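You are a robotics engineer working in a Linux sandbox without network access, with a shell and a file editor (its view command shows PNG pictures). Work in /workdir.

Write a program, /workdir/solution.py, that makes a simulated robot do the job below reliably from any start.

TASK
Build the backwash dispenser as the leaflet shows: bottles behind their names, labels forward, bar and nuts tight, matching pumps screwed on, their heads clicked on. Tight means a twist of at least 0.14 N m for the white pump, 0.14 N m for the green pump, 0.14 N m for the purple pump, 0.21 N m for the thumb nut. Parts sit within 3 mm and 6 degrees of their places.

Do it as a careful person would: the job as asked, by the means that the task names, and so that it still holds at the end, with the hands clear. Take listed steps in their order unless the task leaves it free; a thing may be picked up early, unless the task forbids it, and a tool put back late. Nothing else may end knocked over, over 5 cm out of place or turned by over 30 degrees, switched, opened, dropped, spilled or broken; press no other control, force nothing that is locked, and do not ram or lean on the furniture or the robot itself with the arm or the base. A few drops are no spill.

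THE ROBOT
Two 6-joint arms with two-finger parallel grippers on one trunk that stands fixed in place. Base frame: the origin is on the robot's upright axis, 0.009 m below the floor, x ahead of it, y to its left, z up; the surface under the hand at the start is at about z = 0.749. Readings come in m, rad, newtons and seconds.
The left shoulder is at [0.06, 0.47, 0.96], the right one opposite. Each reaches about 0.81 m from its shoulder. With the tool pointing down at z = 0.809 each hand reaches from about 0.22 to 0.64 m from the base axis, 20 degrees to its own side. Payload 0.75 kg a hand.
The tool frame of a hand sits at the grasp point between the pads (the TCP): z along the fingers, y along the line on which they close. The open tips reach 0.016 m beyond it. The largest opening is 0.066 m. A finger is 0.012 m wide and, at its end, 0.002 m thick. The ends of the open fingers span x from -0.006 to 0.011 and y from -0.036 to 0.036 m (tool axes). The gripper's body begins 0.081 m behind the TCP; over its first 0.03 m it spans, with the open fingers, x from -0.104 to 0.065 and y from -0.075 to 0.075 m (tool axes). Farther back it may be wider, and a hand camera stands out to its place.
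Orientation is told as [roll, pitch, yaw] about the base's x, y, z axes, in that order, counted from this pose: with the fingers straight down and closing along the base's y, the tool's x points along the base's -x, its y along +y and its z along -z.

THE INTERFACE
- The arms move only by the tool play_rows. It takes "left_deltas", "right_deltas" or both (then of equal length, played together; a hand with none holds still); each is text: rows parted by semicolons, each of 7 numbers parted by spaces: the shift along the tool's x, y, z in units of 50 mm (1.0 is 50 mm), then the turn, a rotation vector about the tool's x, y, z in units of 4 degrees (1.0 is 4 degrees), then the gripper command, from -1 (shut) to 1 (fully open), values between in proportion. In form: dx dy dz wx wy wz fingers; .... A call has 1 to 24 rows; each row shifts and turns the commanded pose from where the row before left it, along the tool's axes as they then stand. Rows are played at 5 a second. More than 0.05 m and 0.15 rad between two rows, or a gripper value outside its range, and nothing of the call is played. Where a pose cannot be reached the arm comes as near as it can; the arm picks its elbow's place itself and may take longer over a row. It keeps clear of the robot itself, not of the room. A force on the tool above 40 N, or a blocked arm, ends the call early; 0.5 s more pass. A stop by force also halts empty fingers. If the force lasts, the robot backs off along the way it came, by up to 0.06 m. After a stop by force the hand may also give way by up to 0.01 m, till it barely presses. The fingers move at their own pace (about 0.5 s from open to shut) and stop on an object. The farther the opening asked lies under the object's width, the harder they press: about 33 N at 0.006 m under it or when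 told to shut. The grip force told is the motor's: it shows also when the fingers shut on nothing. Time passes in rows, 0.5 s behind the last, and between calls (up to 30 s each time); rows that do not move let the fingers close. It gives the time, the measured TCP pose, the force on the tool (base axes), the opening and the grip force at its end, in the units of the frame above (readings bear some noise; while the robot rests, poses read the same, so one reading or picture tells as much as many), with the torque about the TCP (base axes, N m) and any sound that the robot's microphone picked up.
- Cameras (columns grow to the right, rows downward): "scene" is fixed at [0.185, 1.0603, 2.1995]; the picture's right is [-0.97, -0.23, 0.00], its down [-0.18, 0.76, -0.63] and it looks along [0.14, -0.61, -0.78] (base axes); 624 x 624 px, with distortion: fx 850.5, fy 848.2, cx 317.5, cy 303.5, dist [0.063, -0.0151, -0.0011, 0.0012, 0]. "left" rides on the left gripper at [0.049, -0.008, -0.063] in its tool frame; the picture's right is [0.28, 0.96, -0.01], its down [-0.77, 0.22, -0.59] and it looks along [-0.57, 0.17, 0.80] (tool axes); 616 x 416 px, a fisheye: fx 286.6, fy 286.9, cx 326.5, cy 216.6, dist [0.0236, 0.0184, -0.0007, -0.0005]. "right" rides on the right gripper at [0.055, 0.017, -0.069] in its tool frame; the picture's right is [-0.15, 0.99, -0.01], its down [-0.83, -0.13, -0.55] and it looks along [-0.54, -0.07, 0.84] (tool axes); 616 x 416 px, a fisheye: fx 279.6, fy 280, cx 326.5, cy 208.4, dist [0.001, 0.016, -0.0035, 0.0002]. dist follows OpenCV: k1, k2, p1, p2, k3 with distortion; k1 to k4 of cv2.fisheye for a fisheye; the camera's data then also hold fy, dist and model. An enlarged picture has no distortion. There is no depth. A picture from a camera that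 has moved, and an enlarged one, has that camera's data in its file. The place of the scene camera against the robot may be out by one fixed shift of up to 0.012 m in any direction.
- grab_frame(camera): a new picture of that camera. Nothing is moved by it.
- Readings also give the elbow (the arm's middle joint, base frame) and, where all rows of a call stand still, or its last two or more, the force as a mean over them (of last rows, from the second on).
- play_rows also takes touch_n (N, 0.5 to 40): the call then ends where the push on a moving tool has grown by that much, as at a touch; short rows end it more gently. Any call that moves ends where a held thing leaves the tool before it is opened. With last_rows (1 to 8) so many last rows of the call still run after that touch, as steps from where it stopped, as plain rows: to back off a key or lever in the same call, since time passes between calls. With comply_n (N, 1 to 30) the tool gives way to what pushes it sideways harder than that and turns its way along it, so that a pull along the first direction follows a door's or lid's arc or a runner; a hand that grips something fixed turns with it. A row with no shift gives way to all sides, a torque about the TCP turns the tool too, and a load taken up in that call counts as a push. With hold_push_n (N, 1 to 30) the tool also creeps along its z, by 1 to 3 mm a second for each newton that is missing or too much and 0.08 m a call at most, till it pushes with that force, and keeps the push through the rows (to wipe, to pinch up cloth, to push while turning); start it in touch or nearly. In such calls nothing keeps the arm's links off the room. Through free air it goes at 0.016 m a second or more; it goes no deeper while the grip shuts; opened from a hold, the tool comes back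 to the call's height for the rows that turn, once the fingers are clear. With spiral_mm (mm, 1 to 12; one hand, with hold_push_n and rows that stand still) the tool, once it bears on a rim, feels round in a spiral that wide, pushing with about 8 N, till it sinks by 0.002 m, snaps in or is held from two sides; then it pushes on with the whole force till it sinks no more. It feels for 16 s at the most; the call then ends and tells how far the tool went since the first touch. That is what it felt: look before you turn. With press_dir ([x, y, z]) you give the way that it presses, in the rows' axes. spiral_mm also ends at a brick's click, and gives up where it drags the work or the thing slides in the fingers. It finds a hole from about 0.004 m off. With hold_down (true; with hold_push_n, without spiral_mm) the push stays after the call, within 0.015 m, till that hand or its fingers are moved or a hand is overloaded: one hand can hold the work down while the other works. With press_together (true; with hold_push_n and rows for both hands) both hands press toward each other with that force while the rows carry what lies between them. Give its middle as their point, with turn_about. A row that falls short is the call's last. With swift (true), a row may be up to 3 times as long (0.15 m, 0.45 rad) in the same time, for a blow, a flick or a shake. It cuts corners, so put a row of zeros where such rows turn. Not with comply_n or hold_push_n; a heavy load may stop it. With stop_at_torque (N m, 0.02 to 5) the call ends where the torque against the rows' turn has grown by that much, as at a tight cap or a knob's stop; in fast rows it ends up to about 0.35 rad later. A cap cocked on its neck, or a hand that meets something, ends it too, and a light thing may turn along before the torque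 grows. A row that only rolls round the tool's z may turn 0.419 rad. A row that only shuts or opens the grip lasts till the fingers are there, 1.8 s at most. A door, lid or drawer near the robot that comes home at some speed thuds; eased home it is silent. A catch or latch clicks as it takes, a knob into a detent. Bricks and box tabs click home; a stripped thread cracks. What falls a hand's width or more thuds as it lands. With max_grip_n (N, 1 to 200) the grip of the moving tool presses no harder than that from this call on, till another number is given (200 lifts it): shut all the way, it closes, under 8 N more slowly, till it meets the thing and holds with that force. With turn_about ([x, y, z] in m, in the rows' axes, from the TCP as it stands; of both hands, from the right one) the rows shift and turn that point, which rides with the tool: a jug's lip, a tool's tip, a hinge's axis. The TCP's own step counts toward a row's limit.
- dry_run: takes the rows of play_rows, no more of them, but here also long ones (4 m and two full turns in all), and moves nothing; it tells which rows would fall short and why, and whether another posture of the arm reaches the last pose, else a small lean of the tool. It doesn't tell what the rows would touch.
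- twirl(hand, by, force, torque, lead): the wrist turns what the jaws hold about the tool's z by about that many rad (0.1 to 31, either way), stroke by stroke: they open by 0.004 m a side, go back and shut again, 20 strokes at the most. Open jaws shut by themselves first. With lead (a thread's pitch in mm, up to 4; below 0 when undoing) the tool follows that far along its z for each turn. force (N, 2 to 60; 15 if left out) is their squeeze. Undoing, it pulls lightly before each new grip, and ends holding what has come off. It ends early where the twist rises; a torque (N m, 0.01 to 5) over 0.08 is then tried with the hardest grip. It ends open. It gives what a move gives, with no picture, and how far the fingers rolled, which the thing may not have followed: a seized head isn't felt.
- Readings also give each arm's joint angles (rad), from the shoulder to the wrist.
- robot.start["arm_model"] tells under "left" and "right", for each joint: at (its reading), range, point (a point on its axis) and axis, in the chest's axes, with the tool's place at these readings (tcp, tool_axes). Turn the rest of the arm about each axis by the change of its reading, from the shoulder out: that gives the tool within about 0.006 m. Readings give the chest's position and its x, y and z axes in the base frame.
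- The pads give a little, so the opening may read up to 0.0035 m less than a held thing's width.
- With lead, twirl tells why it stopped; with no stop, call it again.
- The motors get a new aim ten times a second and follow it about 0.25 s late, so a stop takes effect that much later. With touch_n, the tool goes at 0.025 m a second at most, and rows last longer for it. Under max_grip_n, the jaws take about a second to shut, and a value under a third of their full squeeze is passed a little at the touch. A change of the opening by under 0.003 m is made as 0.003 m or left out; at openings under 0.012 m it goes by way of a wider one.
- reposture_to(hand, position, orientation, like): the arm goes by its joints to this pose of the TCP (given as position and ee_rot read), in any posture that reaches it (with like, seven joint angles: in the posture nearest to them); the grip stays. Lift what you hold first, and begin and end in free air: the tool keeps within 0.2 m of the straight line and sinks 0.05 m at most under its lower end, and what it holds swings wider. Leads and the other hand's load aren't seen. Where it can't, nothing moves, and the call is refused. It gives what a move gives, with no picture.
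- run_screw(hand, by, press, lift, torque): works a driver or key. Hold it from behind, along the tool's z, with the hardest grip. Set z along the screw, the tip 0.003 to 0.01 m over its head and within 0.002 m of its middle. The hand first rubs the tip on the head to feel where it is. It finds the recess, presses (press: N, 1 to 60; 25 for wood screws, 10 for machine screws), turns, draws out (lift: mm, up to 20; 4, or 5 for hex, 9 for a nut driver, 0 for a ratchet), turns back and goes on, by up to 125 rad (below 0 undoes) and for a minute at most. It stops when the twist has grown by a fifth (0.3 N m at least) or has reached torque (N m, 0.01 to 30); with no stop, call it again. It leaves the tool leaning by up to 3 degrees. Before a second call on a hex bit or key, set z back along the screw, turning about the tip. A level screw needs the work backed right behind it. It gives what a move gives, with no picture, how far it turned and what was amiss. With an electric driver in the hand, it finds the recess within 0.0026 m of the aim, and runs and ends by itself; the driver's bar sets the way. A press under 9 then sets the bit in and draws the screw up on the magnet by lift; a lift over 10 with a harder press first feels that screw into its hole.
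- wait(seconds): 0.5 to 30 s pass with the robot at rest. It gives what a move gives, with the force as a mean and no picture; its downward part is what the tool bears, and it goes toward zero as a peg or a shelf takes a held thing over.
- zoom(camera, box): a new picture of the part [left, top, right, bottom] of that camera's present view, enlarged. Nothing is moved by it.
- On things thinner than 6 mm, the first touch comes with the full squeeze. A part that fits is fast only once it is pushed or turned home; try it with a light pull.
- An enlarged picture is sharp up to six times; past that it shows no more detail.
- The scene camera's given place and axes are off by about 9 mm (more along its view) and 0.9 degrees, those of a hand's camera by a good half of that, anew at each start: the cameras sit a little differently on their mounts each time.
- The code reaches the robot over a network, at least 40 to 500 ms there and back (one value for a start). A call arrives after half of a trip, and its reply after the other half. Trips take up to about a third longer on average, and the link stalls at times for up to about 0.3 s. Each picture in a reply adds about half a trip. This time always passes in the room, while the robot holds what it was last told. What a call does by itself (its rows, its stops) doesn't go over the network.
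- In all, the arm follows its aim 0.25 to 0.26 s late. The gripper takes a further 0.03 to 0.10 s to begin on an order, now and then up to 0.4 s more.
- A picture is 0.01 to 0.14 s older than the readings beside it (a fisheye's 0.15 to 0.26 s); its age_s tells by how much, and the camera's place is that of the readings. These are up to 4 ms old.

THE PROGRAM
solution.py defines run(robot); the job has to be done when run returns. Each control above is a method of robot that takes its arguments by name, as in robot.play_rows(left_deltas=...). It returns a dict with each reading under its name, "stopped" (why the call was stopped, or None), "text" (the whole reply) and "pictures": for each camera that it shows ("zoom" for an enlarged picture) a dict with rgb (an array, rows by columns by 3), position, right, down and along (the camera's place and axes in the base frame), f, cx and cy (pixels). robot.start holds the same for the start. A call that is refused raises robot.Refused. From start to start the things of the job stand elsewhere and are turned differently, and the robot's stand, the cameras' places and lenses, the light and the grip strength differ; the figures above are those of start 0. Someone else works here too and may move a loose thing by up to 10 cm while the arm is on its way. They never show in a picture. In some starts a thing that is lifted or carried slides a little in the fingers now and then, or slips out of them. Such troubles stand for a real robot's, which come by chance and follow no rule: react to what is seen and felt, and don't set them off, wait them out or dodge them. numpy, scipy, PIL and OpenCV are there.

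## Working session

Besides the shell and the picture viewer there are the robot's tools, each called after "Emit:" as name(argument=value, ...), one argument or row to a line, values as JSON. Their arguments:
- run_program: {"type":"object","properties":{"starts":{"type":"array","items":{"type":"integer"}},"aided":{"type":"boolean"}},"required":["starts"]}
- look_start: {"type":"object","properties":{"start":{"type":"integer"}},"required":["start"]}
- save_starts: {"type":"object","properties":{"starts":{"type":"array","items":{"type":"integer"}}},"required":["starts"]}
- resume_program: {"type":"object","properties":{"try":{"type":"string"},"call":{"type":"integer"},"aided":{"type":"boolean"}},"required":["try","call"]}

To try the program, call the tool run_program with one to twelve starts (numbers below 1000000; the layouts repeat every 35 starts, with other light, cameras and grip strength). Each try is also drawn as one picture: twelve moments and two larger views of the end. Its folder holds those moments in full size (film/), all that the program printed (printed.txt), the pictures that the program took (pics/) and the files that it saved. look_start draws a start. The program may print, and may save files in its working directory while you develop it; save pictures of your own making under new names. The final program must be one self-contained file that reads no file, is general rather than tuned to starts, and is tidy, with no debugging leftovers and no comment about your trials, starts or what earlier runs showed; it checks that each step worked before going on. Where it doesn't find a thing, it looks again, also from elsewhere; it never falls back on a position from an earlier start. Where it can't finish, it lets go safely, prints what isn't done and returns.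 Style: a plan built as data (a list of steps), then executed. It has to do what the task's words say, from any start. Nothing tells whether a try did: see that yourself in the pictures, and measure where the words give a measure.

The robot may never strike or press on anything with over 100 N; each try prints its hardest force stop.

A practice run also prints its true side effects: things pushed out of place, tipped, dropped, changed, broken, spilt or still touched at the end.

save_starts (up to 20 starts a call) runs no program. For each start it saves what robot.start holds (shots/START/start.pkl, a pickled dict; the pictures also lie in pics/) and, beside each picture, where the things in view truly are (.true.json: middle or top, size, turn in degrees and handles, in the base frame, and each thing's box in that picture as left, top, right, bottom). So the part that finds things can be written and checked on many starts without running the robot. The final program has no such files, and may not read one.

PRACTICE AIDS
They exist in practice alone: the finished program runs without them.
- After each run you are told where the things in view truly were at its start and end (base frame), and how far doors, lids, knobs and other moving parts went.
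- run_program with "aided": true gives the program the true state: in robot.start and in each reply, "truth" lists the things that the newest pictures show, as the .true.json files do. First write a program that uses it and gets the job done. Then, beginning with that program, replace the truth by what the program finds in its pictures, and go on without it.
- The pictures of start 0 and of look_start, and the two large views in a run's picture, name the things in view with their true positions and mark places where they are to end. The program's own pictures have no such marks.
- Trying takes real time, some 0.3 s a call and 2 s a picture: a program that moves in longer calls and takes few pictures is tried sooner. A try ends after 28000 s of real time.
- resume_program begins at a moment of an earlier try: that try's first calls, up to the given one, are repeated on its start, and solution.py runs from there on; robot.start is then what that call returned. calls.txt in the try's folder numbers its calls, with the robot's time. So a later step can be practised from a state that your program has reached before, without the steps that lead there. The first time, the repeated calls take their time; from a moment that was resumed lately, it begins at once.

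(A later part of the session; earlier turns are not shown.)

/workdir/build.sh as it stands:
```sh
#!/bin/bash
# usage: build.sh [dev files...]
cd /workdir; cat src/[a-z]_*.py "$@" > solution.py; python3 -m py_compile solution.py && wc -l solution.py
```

```bash
cd /workdir && diff -r cache/src_060 src | head -300
```

```text
diff -r cache/src_060/a_base.py src/a_base.py
6a7
> import copy
diff -r cache/src_060/b_arm.py src/b_arm.py
85,87c85,87
<         reached = (stretch > 0.22) & (stretch < 0.584) & (pitch > 0.2) & (pitch < 2.0) & (twist < 1.5) & (roll < 2.7)
<         strain = (np.maximum(stretch - 0.5, 0) / 0.07) ** 2 + 0.02 * roll ** 2 + 0.2 * twist ** 2 / pitch
<         return np.where(reached, strain + 2 * np.maximum(0.6 - pitch, 0), np.inf)
---
>         reached = (stretch > 0.22) & (stretch < 0.584) & (pitch > 0.2) & (pitch < 2.0) & (twist < 1.5) & (roll < 2.92)
>         strain = (np.maximum(stretch - 0.5, 0) / 0.07) ** 2 + np.where(roll < 2.7, 0.02, 1.3) * roll ** 2
>         return np.where(reached, strain + 0.2 * twist ** 2 / pitch + 2 * np.maximum(0.6 - pitch, 0), np.inf)
diff -r cache/src_060/d_model.py src/d_model.py
10c10
<         self.boxes, self.rods = [], []
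---
>         self.boxes, self.rods, self.bores = [], [], []
42a43,47
>     def bore(self, x, radius, bottom, top):
>         """An upright hole right through the thing."""
>         self.bores.append(np.array([x, radius, bottom, top]) / 1000)
>         return self.circle(x, radius, top, 24)
> 
73a79,81
>         for x, radius, *ends in self.bores:
>             crossings = points + way * np.maximum((np.array(ends)[:, None] - points[:, 2]) / way[:, 2], 0)[..., None]
>             hidden &= np.any(norm(crossings[..., :2] - [x, 0]) > radius - 0.001, 0)
134c142
<         shape.circle(slot * PITCH, 13.5, 6, 24)
---
>         shape.bore(slot * PITCH, 13.5, 0, 6)
diff -r cache/src_060/f_bench.py src/f_bench.py
317c317,318
<             thing = Thing(part.kind, poses.pop(0) if poses else varied(found[chance.integers(3)][1], chance), part.size)
---
>             thing = copy.copy(part)
>             thing.pose = poses.pop(0) if poses else varied(found[chance.integers(3)][1], chance)
325c326
<             paint = 1 if self.stands_plainly(thing, part, views, support) else stain.under(thing.pose[None])[0]
---
>             paint = 1 if self.stands_plainly(thing, views, support) else stain.under(thing.pose[None])[0]
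332,333c333,334
<     def stands_plainly(self, thing, part, views, support):
<         """Whether the thing stands on the table and is the part by its outline and hue, however pale it looks."""
---
>     def stands_plainly(self, thing, views, support):
>         """Whether the thing stands on the table and has the right outline and hue, however pale it looks."""
335c336
<         return stands and support > KINDS[part.kind].shows and self.colour_of(thing, views) == part.colour
---
>         return stands and support > KINDS[part.kind].shows and self.colour_of(thing, views) == thing.colour
339,340c340,341
<         points = thing.outer(thing.shape.points)
<         inside = np.any([other.distance(points) == 0 for other in self.but(self.fixtures["rest"])], 0)
---
>         solids = self.but(self.fixtures["rest"], thing.host if thing.is_over_seat else None)
>         inside = np.any([solid.distance(thing.outer(thing.shape.points)) == 0 for solid in solids], 0)
400,401c401,403
<         if part is self.base and part.pose[:, 0] @ found.pose[:, 0] < 0:
<             found.pose = found.pose @ frame(axes=rot_z(np.pi))
---
>         if (period := KINDS[part.kind].period) and not found.has_fallen:  # of turns that look alike, take the least
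>             turn = yaw_of(part.pose) - yaw_of(found.pose)
>             found.pose = found.pose @ frame(axes=rot_z(turn - wrap(turn, period)))
diff -r cache/src_060/g_plan.py src/g_plan.py
27c27
<     "bar": Descent(52, 27, 15.5, 0),
---
>     "bar": Descent(52, 26, 15.5, 0),
diff -r cache/src_060/i_moves.py src/i_moves.py
76a77,81
> def over_seat(arm, turn, shift):
>     """The tool's pose that has the held thing in its seat, but so turned and shifted."""
>     return shifted(arm.held.seat @ turn @ inverse(arm.hold), shift)
> 
> 
80,84c85
< 
<     def over(height):
<         return shifted(thing.seat @ turn @ inverse(arm.hold), UP * height)
< 
<     rig.travel(arm, rig.lookout(arm, over(seat_rise(thing) + 0.015), host))
---
>     rig.travel(arm, rig.lookout(arm, over_seat(arm, turn, UP * (seat_rise(thing) + 0.015)), host))
86c87,88
<     if not bench.refit(host, [first], leeway(0.002, 0.001, 0.005)):
---
>     guesses = [host.pose] + [shifted(host.pose, 0.003 * heading(yaw)) for yaw in YAWS[::8]]
>     if not bench.refit(host, [first], leeway(0.002, 0.001, 0.005), guesses, head_start=0.08):
89,90c91,92
<     arm.glide(over(seat_rise(thing)))
<     arm.glide(over(descent_of(thing).mouth + 0.028))
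---
>     arm.glide(over_seat(arm, turn, UP * seat_rise(thing)))
>     arm.glide(over_seat(arm, turn, UP * (descent_of(thing).mouth + 0.028)))
112,119c114,122
<     for count, offset in enumerate(TRIES):
<         seat = shifted(thing.seat @ turn, upright(arm.pose)[:3, :2] @ offset / 1000)
<         key, tool = arm.hold[:3, 3], seat @ inverse(arm.hold)
<         arm.step(shifted(tool, UP * (mouth + 0.017)))
<         if thing.kind == "bar":  # half a degree would take its ends off the studs
<             arm.lower(key, seat[:3, 3] + UP * (mouth + 0.005), 0.0, 0.001)
<             roll(arm, -gap(arm.pose, tool)[5])
<         height = aim + arm.lower(key, seat[:3, 3] + UP * aim, mouth - aim, 0.0005)
---
>     for offset in TRIES:
>         aside = upright(arm.pose)[:3, :2] @ offset / 1000
>         arm.step(over_seat(arm, turn, aside + UP * (mouth + 0.017)))
>         if thing.kind == "bar":
>             arm.lower(arm.hold[:3, 3], thing.seat[:3, 3] + aside + UP * (mouth + 0.005), 0.0, 0.001)
>             rig.check_hold(arm)
>             rig.spot(arm, host, leeway(0.001, 0.001, 0.002))  # only now do the necks show, through the holes
>             roll(arm, -gap(arm.pose, over_seat(arm, turn, aside))[5])
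>         height = aim + arm.lower(arm.hold[:3, 3], thing.seat[:3, 3] + aside + UP * aim, mouth - aim, 0.0005)
121,122c124,125
<             if caught < height < mouth + (0.003 if thing.kind == "bar" and count else -0.005):
<                 height -= arm.feel_down(key)
---
>             if caught < height < mouth - 0.005:
>                 height -= arm.feel_down(arm.hold[:3, 3])
diff -r cache/src_060/j_job.py src/j_job.py
87,88c87,89
<             carry_in(rig, bottle)
<             check_caught(rig, look_over(rig, bottle), bottle)
---
>             if bottle.mounted:
>                 check_caught(rig, look_over(rig, bottle), bottle)
>             stand_bottle(rig, bottle.colour)
```

```bash
cd /workdir && cat src/i_moves.py
```

```text
# ---------------------------------------------------------------- taking and putting

def upright(pose):
    return frame(pose[:3, 3], rot_z(yaw_of(pose)))


def reach_down(arm, goal, mouth=0.012, play=0.0012):
    """From above, bring the open fingers down round a thing. Gives how far short of goal they stay."""
    tips = np.array([PAD, 0, TIP])
    arm.step(backed_off(goal, 0.022))
    return arm.lower(tips, apply(goal, tips), mouth, play, way_out(goal))


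def let_go(arm):
    """Open the fingers as wide as they were before, and rise clear."""
    if arm.held:
        arm.held.pose, arm.held = arm.pose @ arm.hold, None
    arm.set_opening(arm.last_opening)
    arm.glide(shifted(arm.pose, UP * (HOVER + 0.005)))


def grasp(arm, thing):
    if abs(arm.set_opening(0) - grip_for(thing).width * thing.size / 1000) > 0.004:
        let_go(arm)
        raise Setback(f"the fingers missed the {thing}", thing)


def off_table(bench, thing, tool):
    """The tool's pose at the thing, raised as far as it takes to keep the finger tips off the table."""
    table = thing.bottom if thing.bottom < bench.height + 0.005 else bench.height
    return shifted(tool, UP * max(table + 0.0003 - apply(tool, FINGER[:2])[:, 2].min(), 0))


def pick(rig, thing, leg):
    arm = leg.arm
    rig.tried.append(thing.pose @ leg.grip)
    arm.set_opening(opening_for(thing))
    rig.approach(arm, backed_off(thing.pose @ leg.grip, HOVER))
    if not rig.spot(arm, thing, leeway(0.003, 0.001, 0.03)):
        raise Setback(f"the {thing} is not where it was", thing)
    if reach_down(arm, off_table(rig.bench, thing, thing.pose @ leg.grip)) > 0.004:
        let_go(arm)
        raise Setback(f"the fingers don't get round the {thing}", thing)
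    grasp(arm, thing)
    if not thing.is_over_seat:
        thing.taken_from = thing.pose
    arm.held, arm.hold, thing.mounted = thing, inverse(arm.pose) @ thing.pose, False
    arm.hold[1, 3] -= apply(arm.hold, leg.grip[2, 3] * UP)[1]  # the fingers centre it
    rig.views = []
    arm.glide(shifted(arm.pose, UP * lift_of(thing)))
    rig.check_hold(arm)


def set_down(rig, arm, goal):
    """Put the held thing down at goal."""
    thing = arm.held
    thing.pose = arm.pose @ arm.hold
    if thing.is_over_seat:
        arm.glide(shifted(arm.pose, UP * lift_of(thing)))
    thing.pose = goal
    rig.travel(arm, arm.drawn_in(shifted(goal @ inverse(arm.hold), UP * (lift_of(thing) + 0.005))))
    rig.see_hold(arm)
    thing.pose, key = goal, arm.hold[:3, 3]
    tool = off_table(rig.bench, thing, shifted(goal @ inverse(arm.hold), -0.001 * UP))
    arm.glide(shifted(tool, UP * 0.022))
    if arm.lower(key, apply(tool, key), 0.0, 0.003) > 0.009 and goal is not thing.taken_from:
        arm.glide(shifted(arm.pose, UP * HOVER))
        raise Setback(f"something is in the way of the {thing}", rig.bench.base)
    let_go(arm)
    thing.pose = nudged(goal, gap(goal, thing.pose) * [1, 1, 0, 0, 0, 1])
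    if not rig.spot(arm, thing, leeway(0.003, 0.001, 0.04)):
        raise Setback(f"the {thing} didn't stay where it was put", thing)


def over_seat(arm, turn, shift):
    """The tool's pose that has the held thing in its seat, but so turned and shifted."""
    return shifted(arm.held.seat @ turn @ inverse(arm.hold), shift)


def hover_over_seat(rig, arm, turn):
    """Bring the held thing over its seat, measuring the host from two places and the thing in the fingers."""
    thing, host, bench = arm.held, arm.held.host, rig.bench
    rig.travel(arm, rig.lookout(arm, over_seat(arm, turn, UP * (seat_rise(thing) + 0.015)), host))
    first = arm.camera.look_at(host, 0.009)
    guesses = [host.pose] + [shifted(host.pose, 0.003 * heading(yaw)) for yaw in YAWS[::8]]
    if not bench.refit(host, [first], leeway(0.002, 0.001, 0.005), guesses, head_start=0.08):
        raise Setback(f"the {host} is not where it was", bench.base)
    rig.check_hold(arm)
    arm.glide(over_seat(arm, turn, UP * seat_rise(thing)))
    arm.glide(over_seat(arm, turn, UP * (descent_of(thing).mouth + 0.028)))
    second = arm.camera.look_at(host, 0.007)
    bench.refit(host, [first, second], leeway(0.001, 0.0015, 0.005, 0.004 * (host.kind == "bottle")))
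    bench.refit(host, [second], leeway(0.0005, 0.0003, 0.002))
    rig.check_hold(arm)


def seat_offset(thing):
    """The twist from the thing's seat to the thing, turns that make no difference left out."""
    period = 2 * np.pi / len(alike_turns(thing))
    yaw = yaw_of(thing.pose) - yaw_of(thing.seat)
    return gap(thing.seat @ frame(axes=rot_z(yaw - wrap(yaw, period) * (period > 1))), thing.pose)


TRIES = [(0, 0), (0, 0), (-1.3, 0), (1.3, 0), (0, 1.3), (0, -1.3), (-2.5, 0), (2.5, 0)]  # mm, tool's x and y


def insert(rig, arm, turn):
    """Lower the held thing into its seat. Where it is held up at the mouth, measure anew and try again."""
    thing, host, (_, mouth, caught, loose) = arm.held, arm.held.host, descent_of(arm.held)
    aim = loose - 0.001
    hover_over_seat(rig, arm, turn)
    for offset in TRIES:
        aside = upright(arm.pose)[:3, :2] @ offset / 1000
        arm.step(over_seat(arm, turn, aside + UP * (mouth + 0.017)))
        if thing.kind == "bar":
            arm.lower(arm.hold[:3, 3], thing.seat[:3, 3] + aside + UP * (mouth + 0.005), 0.0, 0.001)
            rig.check_hold(arm)
            rig.spot(arm, host, leeway(0.001, 0.001, 0.002))  # only now do the necks show, through the holes
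            roll(arm, -gap(arm.pose, over_seat(arm, turn, aside))[5])
        height = aim + arm.lower(arm.hold[:3, 3], thing.seat[:3, 3] + aside + UP * aim, mouth - aim, 0.0005)
        for _ in range(3):
            if caught < height < mouth - 0.005:
                height -= arm.feel_down(arm.hold[:3, 3])
        if height < caught:
            return let_go(arm)
        arm.glide(shifted(arm.pose, UP * 0.028))
        if abs(height - mouth) < 0.003:  # the touch tells the mouth's height better than the pictures did
            rig.bench.move(host, shifted(host.pose, UP * (height - mouth)))
        rig.spot(arm, host, leeway(0.0012, 0.0001, 0.003))
        rig.check_hold(arm)
    raise Setback(f"the {thing} won't go in", rig.bench.base)


def is_seated(rig, arm, thing, height):
    """Look whether the thing sits squarely in its seat, at most that high over it."""
    if thing.kind not in ("nut", "pump"):  # these hide what they sit on
        rig.spot(arm, thing.host, leeway(0.001, 0.0005, 0.003))
    if not rig.spot(arm, thing, leeway(0.0012, 0.003, 0.03, 0.02)):
        return False
    off = seat_offset(thing)
    return norm(off[:2]) < 0.006 and off[2] < height and norm(off[3:5]) < (0.2 if thing.kind == "head" else 0.06)


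def check_caught(rig, arm, thing):
    if not is_seated(rig, arm, thing, descent_of(thing).loose + 0.005):
        raise Setback(f"the {thing} doesn't sit right", thing)
    thing.mounted = True


def look_over(rig, thing):
    """Take the nearest hand, open, to a place above the thing's seat. Gives its arm."""
    arm = rig.nearest_arm(thing.place)
    top = thing.seat[:3, 3] + UP * (descent_of(thing).mouth + GRIPS[thing.kind].height * thing.size / 1000)
    arm.set_opening(FULL_OPENING)
    rig.travel(arm, arm.drawn_in(plumb_grip(arm, top + UP * 0.045, 0)))
    return arm


def jog(rig, bar, swing):
    """Push the bar's higher end to and fro with the open fingers, so that it drops over its stud. Gives the arm."""
    base = bar.host
    end = base.at(-np.sign(bar.pose[:, 2] @ base.pose[:, 0]) * (POST + PITCH) / 2, 0, STUD_TOP - 4)
    grips = inverse(base.pose) @ end @ ATTITUDES[:7, ::len(YAWS) // 2] @ frame([-PAD, 0, -TIP])
    costs = tool_costs(rig, bar, base.pose @ grips, HOVER)
    hand, lean, yaw = np.unravel_index(costs.argmin(), costs.shape)
    arm, grip = rig.arms[hand], grips[lean, yaw]
    arm.set_opening(opening_for(bar))
    rig.approach(arm, backed_off(base.pose @ grip, HOVER + 0.01))
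    if not is_seated(rig, arm, bar, 0.005):
        reach_down(arm, base.pose @ grip)
        slack = (opening_for(bar) - GRIPS["bar"].width * bar.size / 1000) / 2
        for aside in (slack - swing, slack + swing, swing - slack, -slack - swing, 0):
            arm.glide(base.pose @ grip @ frame([0, aside, 0]))
        arm.glide(shifted(arm.pose, UP * HOVER))
        guesses = [nudged(bar.pose, -seat_offset(bar)), bar.pose]
        rig.bench.refit(bar, [arm.camera.look_at(bar, 0.02)], leeway(0.0012, 0.002, 0.01, 0.01), guesses)
    return arm


def settle(rig, arm, thing):
    """See that a thing has gone into its seat. The bar may need help."""
    for swing in (0.003, 0.004, 0.006):
        if thing.kind != "bar" or is_seated(rig, arm, thing, 0.005):
            break
        arm = jog(rig, thing, swing)
    check_caught(rig, arm, thing)


def sweep(rig, thing):
    """Push the thing to a better place with the tips of the shut fingers."""
    arm, start, shift = plan_sweep(rig, thing)
    arm.set_opening(0)
    rig.approach(arm, shifted(start, 0.05 * UP))
    if reach_down(arm, start) < 0.004:
        for share in np.linspace(0, 1, 12):
            arm.glide(shifted(start, share * shift))
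    arm.glide(shifted(arm.pose, 0.06 * UP - 0.1 * shift))
    arm.set_opening(FULL_OPENING)


def carry(rig, thing, leg):
    """Take the thing to the leg's goal, which is its seat or a place on the table."""
    if not np.isfinite(leg.cost):
        sweep(rig, thing)
        raise Setback(f"no grip got at the {thing} where it was", thing)
    turn = inverse(thing.seat) @ leg.goal
    pick(rig, thing, leg)
    if norm(turn[:3, 3]) < 0.001:
        insert(rig, leg.arm, turn)
        settle(rig, leg.arm, thing)
    else:
        set_down(rig, leg.arm, leg.goal)


def stand_up(rig, thing):
    for _ in range(5):
        carry(rig, thing, righting_leg(rig, thing))
        if not thing.has_fallen:
            return
    raise Failed(f"the {thing} won't stand up")


def carry_in(rig, thing):
    """Take the thing to its seat, by way of a place on the table where one grip doesn't serve."""
    can_stand = thing.kind != "pump"
    for detours in range(5):
        if thing.mounted:
            return
        leg = direct_leg(rig, thing, thing.seat)
        if can_stand and leg.cost > 2:
            detour = staging_leg(rig, thing, thing.seat)
            leg = detour if detour.cost + 1.5 + 2 * detours < leg.cost else leg
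        elif not np.isfinite(leg.cost):
            break
        carry(rig, thing, leg)
    if not thing.mounted:
        raise Failed(f"no grip takes the {thing} to its seat")


# ---------------------------------------------------------------- screwing, pressing, towing

STROKE = 4.75  # rad
THREADS = {"nut": 26.0, "pump": 8.5}  # rad: a thing that has turned this far before it is tight hasn't jammed
WRIST_FRICTION = 0.06  # N m


def plumb_grip(arm, point, roll):
    """The tool upright with its tips round point, the wrist rolled that far from its middle."""
    return tool_pose(point + UP * TIP, arm.outward(point) - roll)


def roll(arm, angle, pace=0.3, **options):
    count = int(abs(angle) / pace) + 1
    return arm.play([frame(axes=rot_z(angle / count))] * count, **options)


def twist_up(arm, torque):
    """Turn on in small steps until the wrist feels the torque or the fingers slip. Gives the most that it felt."""
    felt, most = [0.0], 0.0
    while most < torque and felt[-1] > most - 0.1 and len(felt) < 13 and roll(arm, 0.03):
        felt.append(arm.reply[arm.hand + "_wrist_torque"][2] - WRIST_FRICTION)
        most = max(most, np.mean(felt[-2:]))
    return most


def is_home(rig, arm, thing, slack):
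    """Look from two sides, by rolling the upright hand, whether the thing is right down in its seat."""
    views = [arm.camera.look_at(thing, 0.02)]
    roll(arm, 1.6 * np.sign(SIDE[arm.hand] * arm.q[5]), 0.41)
    views.append(arm.camera.look_at(thing, 0.02))
    if thing.kind != "pump":
        rig.bench.refit(thing.host, views, leeway(0.0015, 0.0005, 0.003))
    thing.pose = shifted(thing.pose, -0.7 * seat_offset(thing)[:3])
    return rig.bench.make_out(thing, views, leeway(0.002, 0.0025, 0.03, 0.02)) and seat_offset(thing)[2] < slack


def screw_down(rig, thing, torque):
    """Turn the thing clockwise, stroke by stroke, until it is down and takes the torque."""
    arm, opening = rig.nearest_arm(thing.place), opening_for(thing)
    arm.set_opening(opening)
    rig.approach(arm, plumb_grip(arm, thing.place + UP * HOVER, -2.75))
    check_caught(rig, arm, thing)
    tips, low = np.array([0, 0, TIP]), np.append(thing.place[:2], thing.seat[2, 3] + 0.0035)
    arm.step(plumb_grip(arm, low + UP * 0.025, -2.75))
    arm.lower(tips, low + UP * 0.002, 0.012, 0.001)
    reserves = iter((0.06, 0.05, 0.03))  # where the fingers slip early, they get a few more tries at a good reserve
    for _ in range(20):
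        grasp(arm, thing)
        thing.engaged, wrist = True, arm.q[5]
        stopped = not roll(arm, STROKE, 0.2, stop_at_torque=0.12)
        tight = stopped and twist_up(arm, torque + 0.06) >= torque + next(reserves, 0)
        thing.turned += abs(arm.q[5] - wrist)
        if tight:
            break
        arm.set_opening(opening)
        roll(arm, -wrap(yaw_of(plumb_grip(arm, low, -2.75)) - yaw_of(arm.pose) - 3) - 3, 0.41)
        for _ in range(4):
            off = low - apply(arm.pose, tips)
            if norm(off * [1, 1, 0.35]) > 0.0008:
                arm.nudge(tips, 0.8 * off)
    let_go(arm)
    rig.spot_base(arm)
    if not (tight and is_home(rig, arm, thing, 0.007 if thing.turned > THREADS[thing.kind] else 0.003)):
        raise Setback(f"the {thing} isn't screwed down", thing)
    thing.pose = shifted(thing.pose, -seat_offset(thing)[2] * UP)


def across_spout(arm, head, height):
    """The tool upright with its tips that high over the head's foot, a finger on either side of the spout."""
    wrist_roll = wrap(arm.outward(head.place) - yaw_of(head.pose) - np.pi / 2, np.pi)
    return plumb_grip(arm, head.place + UP * height, wrist_roll)


def press_home(rig, head):
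    """Press on the head with the finger tips until it has snapped down."""
    arm, tips = rig.nearest_arm(head.place), np.array([PAD, 0, TIP])
    rig.approach(arm, across_spout(arm, head, HOVER + 0.01))
    check_caught(rig, arm, head)
    top = head.at(0, 0, 21)[:3, 3]
    arm.set_opening(0.013)
    arm.lower(tips, top, 0.0, 0.0008)
    for _ in range(25):
        if not arm.nudge(tips, np.append(0.6 * (top - apply(arm.pose, tips))[:2], -0.004)) or arm.force[2] > 30:
            break
    arm.glide(across_spout(arm, head, 0.055))
    arm.glide(across_spout(arm, head, 0.04))
    arm.set_opening(opening_for(head))
    if not is_home(rig, arm, head, 0.0018):
        raise Setback(f"the {head} isn't clicked on")
    head.engaged = True


def aim_spout(rig, head):
    """Turn the head on its stem until its spout points forward."""
    arm = rig.nearest_arm(head.place)
    for count in range(4):
        rig.approach(arm, across_spout(arm, head, HOVER + 0.01))
        check_caught(rig, arm, head)
        if abs(seat_offset(head)[5]) < 0.045 + 0.01 * count:
            return
        reach_down(arm, across_spout(arm, head, 0.009), play=0.0005)
        grasp(arm, head)
        goal = yaw_of(arm.pose) - seat_offset(head)[5]
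        for _ in range(8):
            if abs(left := wrap(yaw_of(arm.pose) - goal)) > 0.01:
                roll(arm, left)
        let_go(arm)
        head.pose = frame(head.place, head.seat[:3, :3])
    raise Setback(f"the {head} won't point forward")


def tow(rig, pull):
    """Draw the base along by one of its posts."""
    bench, base = rig.bench, rig.bench.base
    posts = base.outer([[-POST / 1000, 0, 0.09], [POST / 1000, 0, 0.09]])
    shift = np.append(pull.goal - pull.start, 0)
    grips = ATTITUDES @ frame([-PAD, 0, 0.012])
    way = np.array([frame(posts[pull.end] + offset) for offset in
                    (0.07 * UP, *np.linspace(0, shift, 5), shift + 0.07 * UP)])[:, None, None] @ grips
    room = clearance(way, hand_balls(0.04), bench.but(base, *bench.riders(base)), bench.height).min(0)
    outward = np.array([heading(yaw) for yaw in YAWS]) @ unit(shift)
    costs = np.array([arm.strain(way[1:-1]).max(0) for arm in rig.arms]) + 100 * np.maximum(0.02 - room, 0)
    costs += (LEANS ** 2 + 20 * np.maximum(LEANS - 0.7, 0))[:, None]
    costs += 12 * outward ** 2 + 20 * np.maximum(outward - 0.1, 0)
    if not np.isfinite(costs.min()):
        raise Setback("no grip serves to draw the base")
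    hand, lean, yaw = np.unravel_index(costs.argmin(), costs.shape)
    arm, post = rig.arms[hand], base.inner(posts[pull.end])
    arm.set_opening(0.04)
    rig.travel(arm, arm.drawn_in(way[0, lean, yaw]))
    if not rig.spot(arm, base, leeway(0.003, 0.001, 0.01)):
        raise Setback("the base is not where it was", base)
    grip = frame(base.outer(post)) @ grips[lean, yaw]
    arm.glide(shifted(grip, UP * 0.03))
    reach_down(arm, grip)
    if arm.set_opening(0) < 0.008:
        raise Setback("the fingers missed the post", base)
    start = arm.pose
    for _ in range(int(norm(shift) / 0.008) + 10):
        left = gap(arm.pose, shifted(start, shift))
        if arm.width < 0.004 or norm(left[:2]) < 0.003:
            break
        stride = np.clip((37 - norm(arm.force)) / 1600, 0, min(0.02, norm(left[:2])))
        lift = np.clip((arm.force[2] + 8) / 2000, -0.003, 0.008 + left[2])  # the base jams if it is pressed down
        arm.slide(np.append(stride * unit(left[:2]), lift), pace=0.006)
    moved = gap(start, arm.pose)[None, :2]
    bench.move(base, base_between(base, towed(posts[None, :, :2], np.array([pull.end]), moved)[0, -1]).pose)
    arm.set_opening(0.04)
    arm.glide(arm.drawn_in(shifted(arm.pose, UP * 0.085)))
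    if not rig.spot_base(arm):
        raise Setback("the base didn't follow the pull", base)
```

```bash
cd /workdir && cat src/j_job.py && cat exp/bar.py
```

```text
# ---------------------------------------------------------------- the steps

def find_parts(rig):
    points, views = calibrate(rig.arms, rig.scene)
    rig.bench.find_leaflet(points)
    overhead = rig.survey()
    rig.level(views + rig.views)
    rig.bench.find_edges(overhead)
    rig.views = views + rig.views


def face_label_forward(bottle):
    side = bottle.prints.argmax()
    bottle.pose, bottle.prints = bottle.pose @ frame(axes=rot_z(side * np.pi / 2)), np.roll(bottle.prints, -side)


def read_label(rig, bottle):
    """Find the bottle's labelled side, going round to look at sides that haven't shown yet."""
    if not rig.views:
        rig.survey()
    unvisited = {0, 1, 2, 3}
    while True:
        bottle.prints = np.array([lettering(bottle, side, rig.views, rig.bench.but(bottle)) for side in range(4)])
        if np.diff(np.sort(bottle.prints))[-1] > 0.85 or not unvisited:
            return face_label_forward(bottle)
        side = max(unvisited, key=bottle.prints.item)
        unvisited.remove(side)
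        rig.views += filter(None, [rig.face_view(*bottle_side(bottle, side))])


def read_labels(rig):
    for bottle in rig.bench.all("bottle"):
        if not bottle.prints.any() and not bottle.is_over_seat:
            read_label(rig, bottle)


def bring_base(rig):
    for _ in range(14):
        pulls, in_the_way, ghosts = plan_pulls(rig, rig.chance)
        for thing in sorted(in_the_way, key=lambda thing: rig.nearest_arm(thing.place).distance(thing.place)):
            later_seat = ghosts[-1].at(0, 0, 12 if thing.kind == "bottle" else 110)
            carry(rig, thing, staging_leg(rig, thing, later_seat, ghosts))
        if not pulls:
            return
        tow(rig, pulls[0])
    raise Failed("the base won't come within reach")


def read_names(rig):
    """Find the side of the base that bears the names, and with them each bottle's pocket."""
    bench, base = rig.bench, rig.bench.base
    for side in sorted((-1, 1), key=lambda side: side * base.pose[0, 1]):
        view = rig.face_view(name_plates(base, side).reshape(-1, 3), side * base.pose[:3, 1])
        colours = view and colours_of_names(base, side, view, bench.things)
        if colours:
            break
    else:
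        raise Setback("the names don't show", base)
    if side > 0:
        base.pose = base.pose @ frame(axes=rot_z(np.pi))
        for stud in bench.all("stud"):
            stud.along = -stud.along
    for slot, colour in zip((side, 0, -side), colours):
        bench.one("bottle", colour).along = slot * PITCH


def shows_blank(rig, bottle):
    view = rig.face_view(*bottle_side(bottle, 0))
    return view is not None and lettering(bottle, 0, [view], rig.bench.but(bottle)) < -0.3


def stand_bottle(rig, colour):
    bottle = rig.bench.one("bottle", colour)
    carry_in(rig, bottle)
    if all(shows_blank(rig, bottle) for _ in range(2)):
        bottle.mounted, bottle.prints[0] = False, bottle.prints.min() - 1
        face_label_forward(bottle)
        raise Setback(f"the {bottle} shows a blank side")


def lay_bar(rig):
    bar = rig.bench.one("bar")
    if bar.taken_from is not None and not bar.is_over_seat:  # it may have drawn a bottle out with it
        for bottle in rig.bench.all("bottle"):
            if bottle.mounted:
                check_caught(rig, look_over(rig, bottle), bottle)
            stand_bottle(rig, bottle.colour)
    carry_in(rig, bar)


def fit_nut(rig, number):
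    nut = rig.bench.all("nut")[number]
    carry_in(rig, nut)
    screw_down(rig, nut, 0.21)


def fit_pump(rig, colour):
    pump = rig.bench.one("pump", colour)
    carry_in(rig, pump)
    screw_down(rig, pump, 0.14)


def fit_head(rig, colour):
    head = rig.bench.one("head", colour)
    head.host.pose = frame(head.host.place, rig.bench.base.pose[:3, :3])
    carry_in(rig, head)
    press_home(rig, head)
    aim_spout(rig, head)


def find_at_seat(rig, thing):
    """Look whether a lost thing sits in or on its seat."""
    arm, descent = look_over(rig, thing), descent_of(thing)
    views, found = [arm.camera.look_at(Thing(thing.kind, thing.seat, thing.size), 0.03)], []
    for height in np.arange(0, descent.mouth + 0.005, 0.005):
        trial = Thing(thing.kind, frame(thing.seat[:3, 3] + UP * height, upright(thing.pose)[:3, :3]), thing.size)
        found.append((fit(trial, views, leeway(0.003, 0.002, 0.05, 0.05), rig.bench.things), trial))
    support, trial = max(found, key=lambda entry: entry[0])
    if support > 1.2 * BORNE_OUT:
        rig.bench.enter(thing, trial)
        thing.mounted = is_seated(rig, arm, thing, descent.loose + 0.003)


def recover(rig):
    """Empty the hands, find what is lost, and stand up what has fallen."""
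    bench = rig.bench
    for arm in rig.arms:
        if arm.held:
            set_down(rig, arm, arm.held.taken_from)
        elif arm.fingers == -1:
            let_go(arm)
    if not bench.is_known:
        return
    for thing in [thing for thing in bench.missing if thing.host and (thing.host.mounted or thing.host is bench.base)]:
        if thing.is_over_seat or thing.bottom > thing.seat[2, 3] and norm(gap(thing.seat, thing.pose)[:2]) < 0.15:
            find_at_seat(rig, thing)
    if bench.missing:
        rig.survey()
    for thing in bench.parts:
        if thing.has_fallen:
            stand_up(rig, thing)
    read_labels(rig)


Step = namedtuple("Step", "text action arguments", defaults=[()])
PLAN = [
    Step("find the parts", find_parts),
    Step("find the bottles' labels", read_labels),
    Step("bring the base within reach", bring_base),
    Step("read the names on the base", read_names),
    *(Step(f"stand the {colour} bottle behind its name", stand_bottle, (colour,)) for colour in GREENNESS),
    Step("lay the locking bar on", lay_bar),
    *(Step(f"screw thumb nut {number + 1} tight", fit_nut, (number,)) for number in range(2)),
    *(Step(f"screw the {colour} pump tight", fit_pump, (colour,)) for colour in GREENNESS),
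    *(Step(f"click the {colour} head on", fit_head, (colour,)) for colour in GREENNESS),
]


def carry_out(rig, step):
    """Do the step. After a setback, put things in order and try again."""
    for attempt in range(8):
        try:
            if attempt:
                recover(rig)
            return step.action(rig, *step.arguments)
        except Setback as setback:
            print(f"While trying to {step.text}: {setback}.")
            rig.bench.lose(*setback.lost)
    raise Failed("too many tries went wrong")


def withdraw(rig, arm):
    """Put down what the hand holds, and take it out of the way."""
    if arm.held:
        with contextlib.suppress(Failed):
            set_down(rig, arm, arm.held.taken_from)
    with contextlib.suppress(Failed):
        if arm.fingers == -1:
            let_go(arm)
        rig.park(arm)


def run(robot):
    rig = Rig(robot)
    for number, step in enumerate(PLAN):
        try:
            carry_out(rig, step)
        except (Failed, robot.Refused) as trouble:
            print(f"Stopped: {trouble}. Not done: " + "; ".join(step.text for step in PLAN[number:]))
            break
    for arm in sorted(rig.arms, key=lambda arm: arm.fingers):
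        withdraw(rig, arm)
import re,glob,sys,numpy as np
def nums(s): return [float(x) for x in re.findall(r'-?\d+\.?\d*',s)]
for r in sys.argv[1:]:
  for f in sorted(glob.glob('runs/%s_start*/log.txt'%r)):
    L=open(f).read().split('\n'); on=False; out=[]; pos=None
    for l in L:
        if 'STEP 7' in l: on=True
        if 'STEP 8' in l: break
        if not on: continue
        if re.search(r'fit#\d+ bar',l):
            m=re.findall(r'\[([^\]]*)\]',l); pos=np.array(nums(m[1]))
        if 'pick bar' in l: out.append('|'+l.split('pick bar ')[1][0]+' '+re.search(r'lean (\S+)',l).group(1)+' '+re.search(r'r (\S+) to',l).group(1)); first=True
        if 'grasp' in l and pos is not None:
            p=np.array(nums(re.findall(r'\[([^\]]*)\]',l)[0])); out.append('off%d'%np.linalg.norm((p-pos)[:2]))
        m=re.search(r'lower m(2\d|3\d)\.\d (.*) F',l)
        if m: out.append('h'+m.group(2).split()[-1].split('/')[1])
        if 'first touch' in l: out.append('f%d'%round(-1e3*nums(l.split('touch:')[1])[2]))
        if 'seated bar' in l: out.append('OK' if 'True' in l else 'NO')
        if 'EXC' in l: out.append('EXC')
        if 'JOG' in l: out.append('JOG')
    if out: print(f.split('/')[1].replace('start',''),' '.join(out)[:150])
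```

```bash
cd /workdir && ./build.sh dev/log.py
```

```text
2959 solution.py
```

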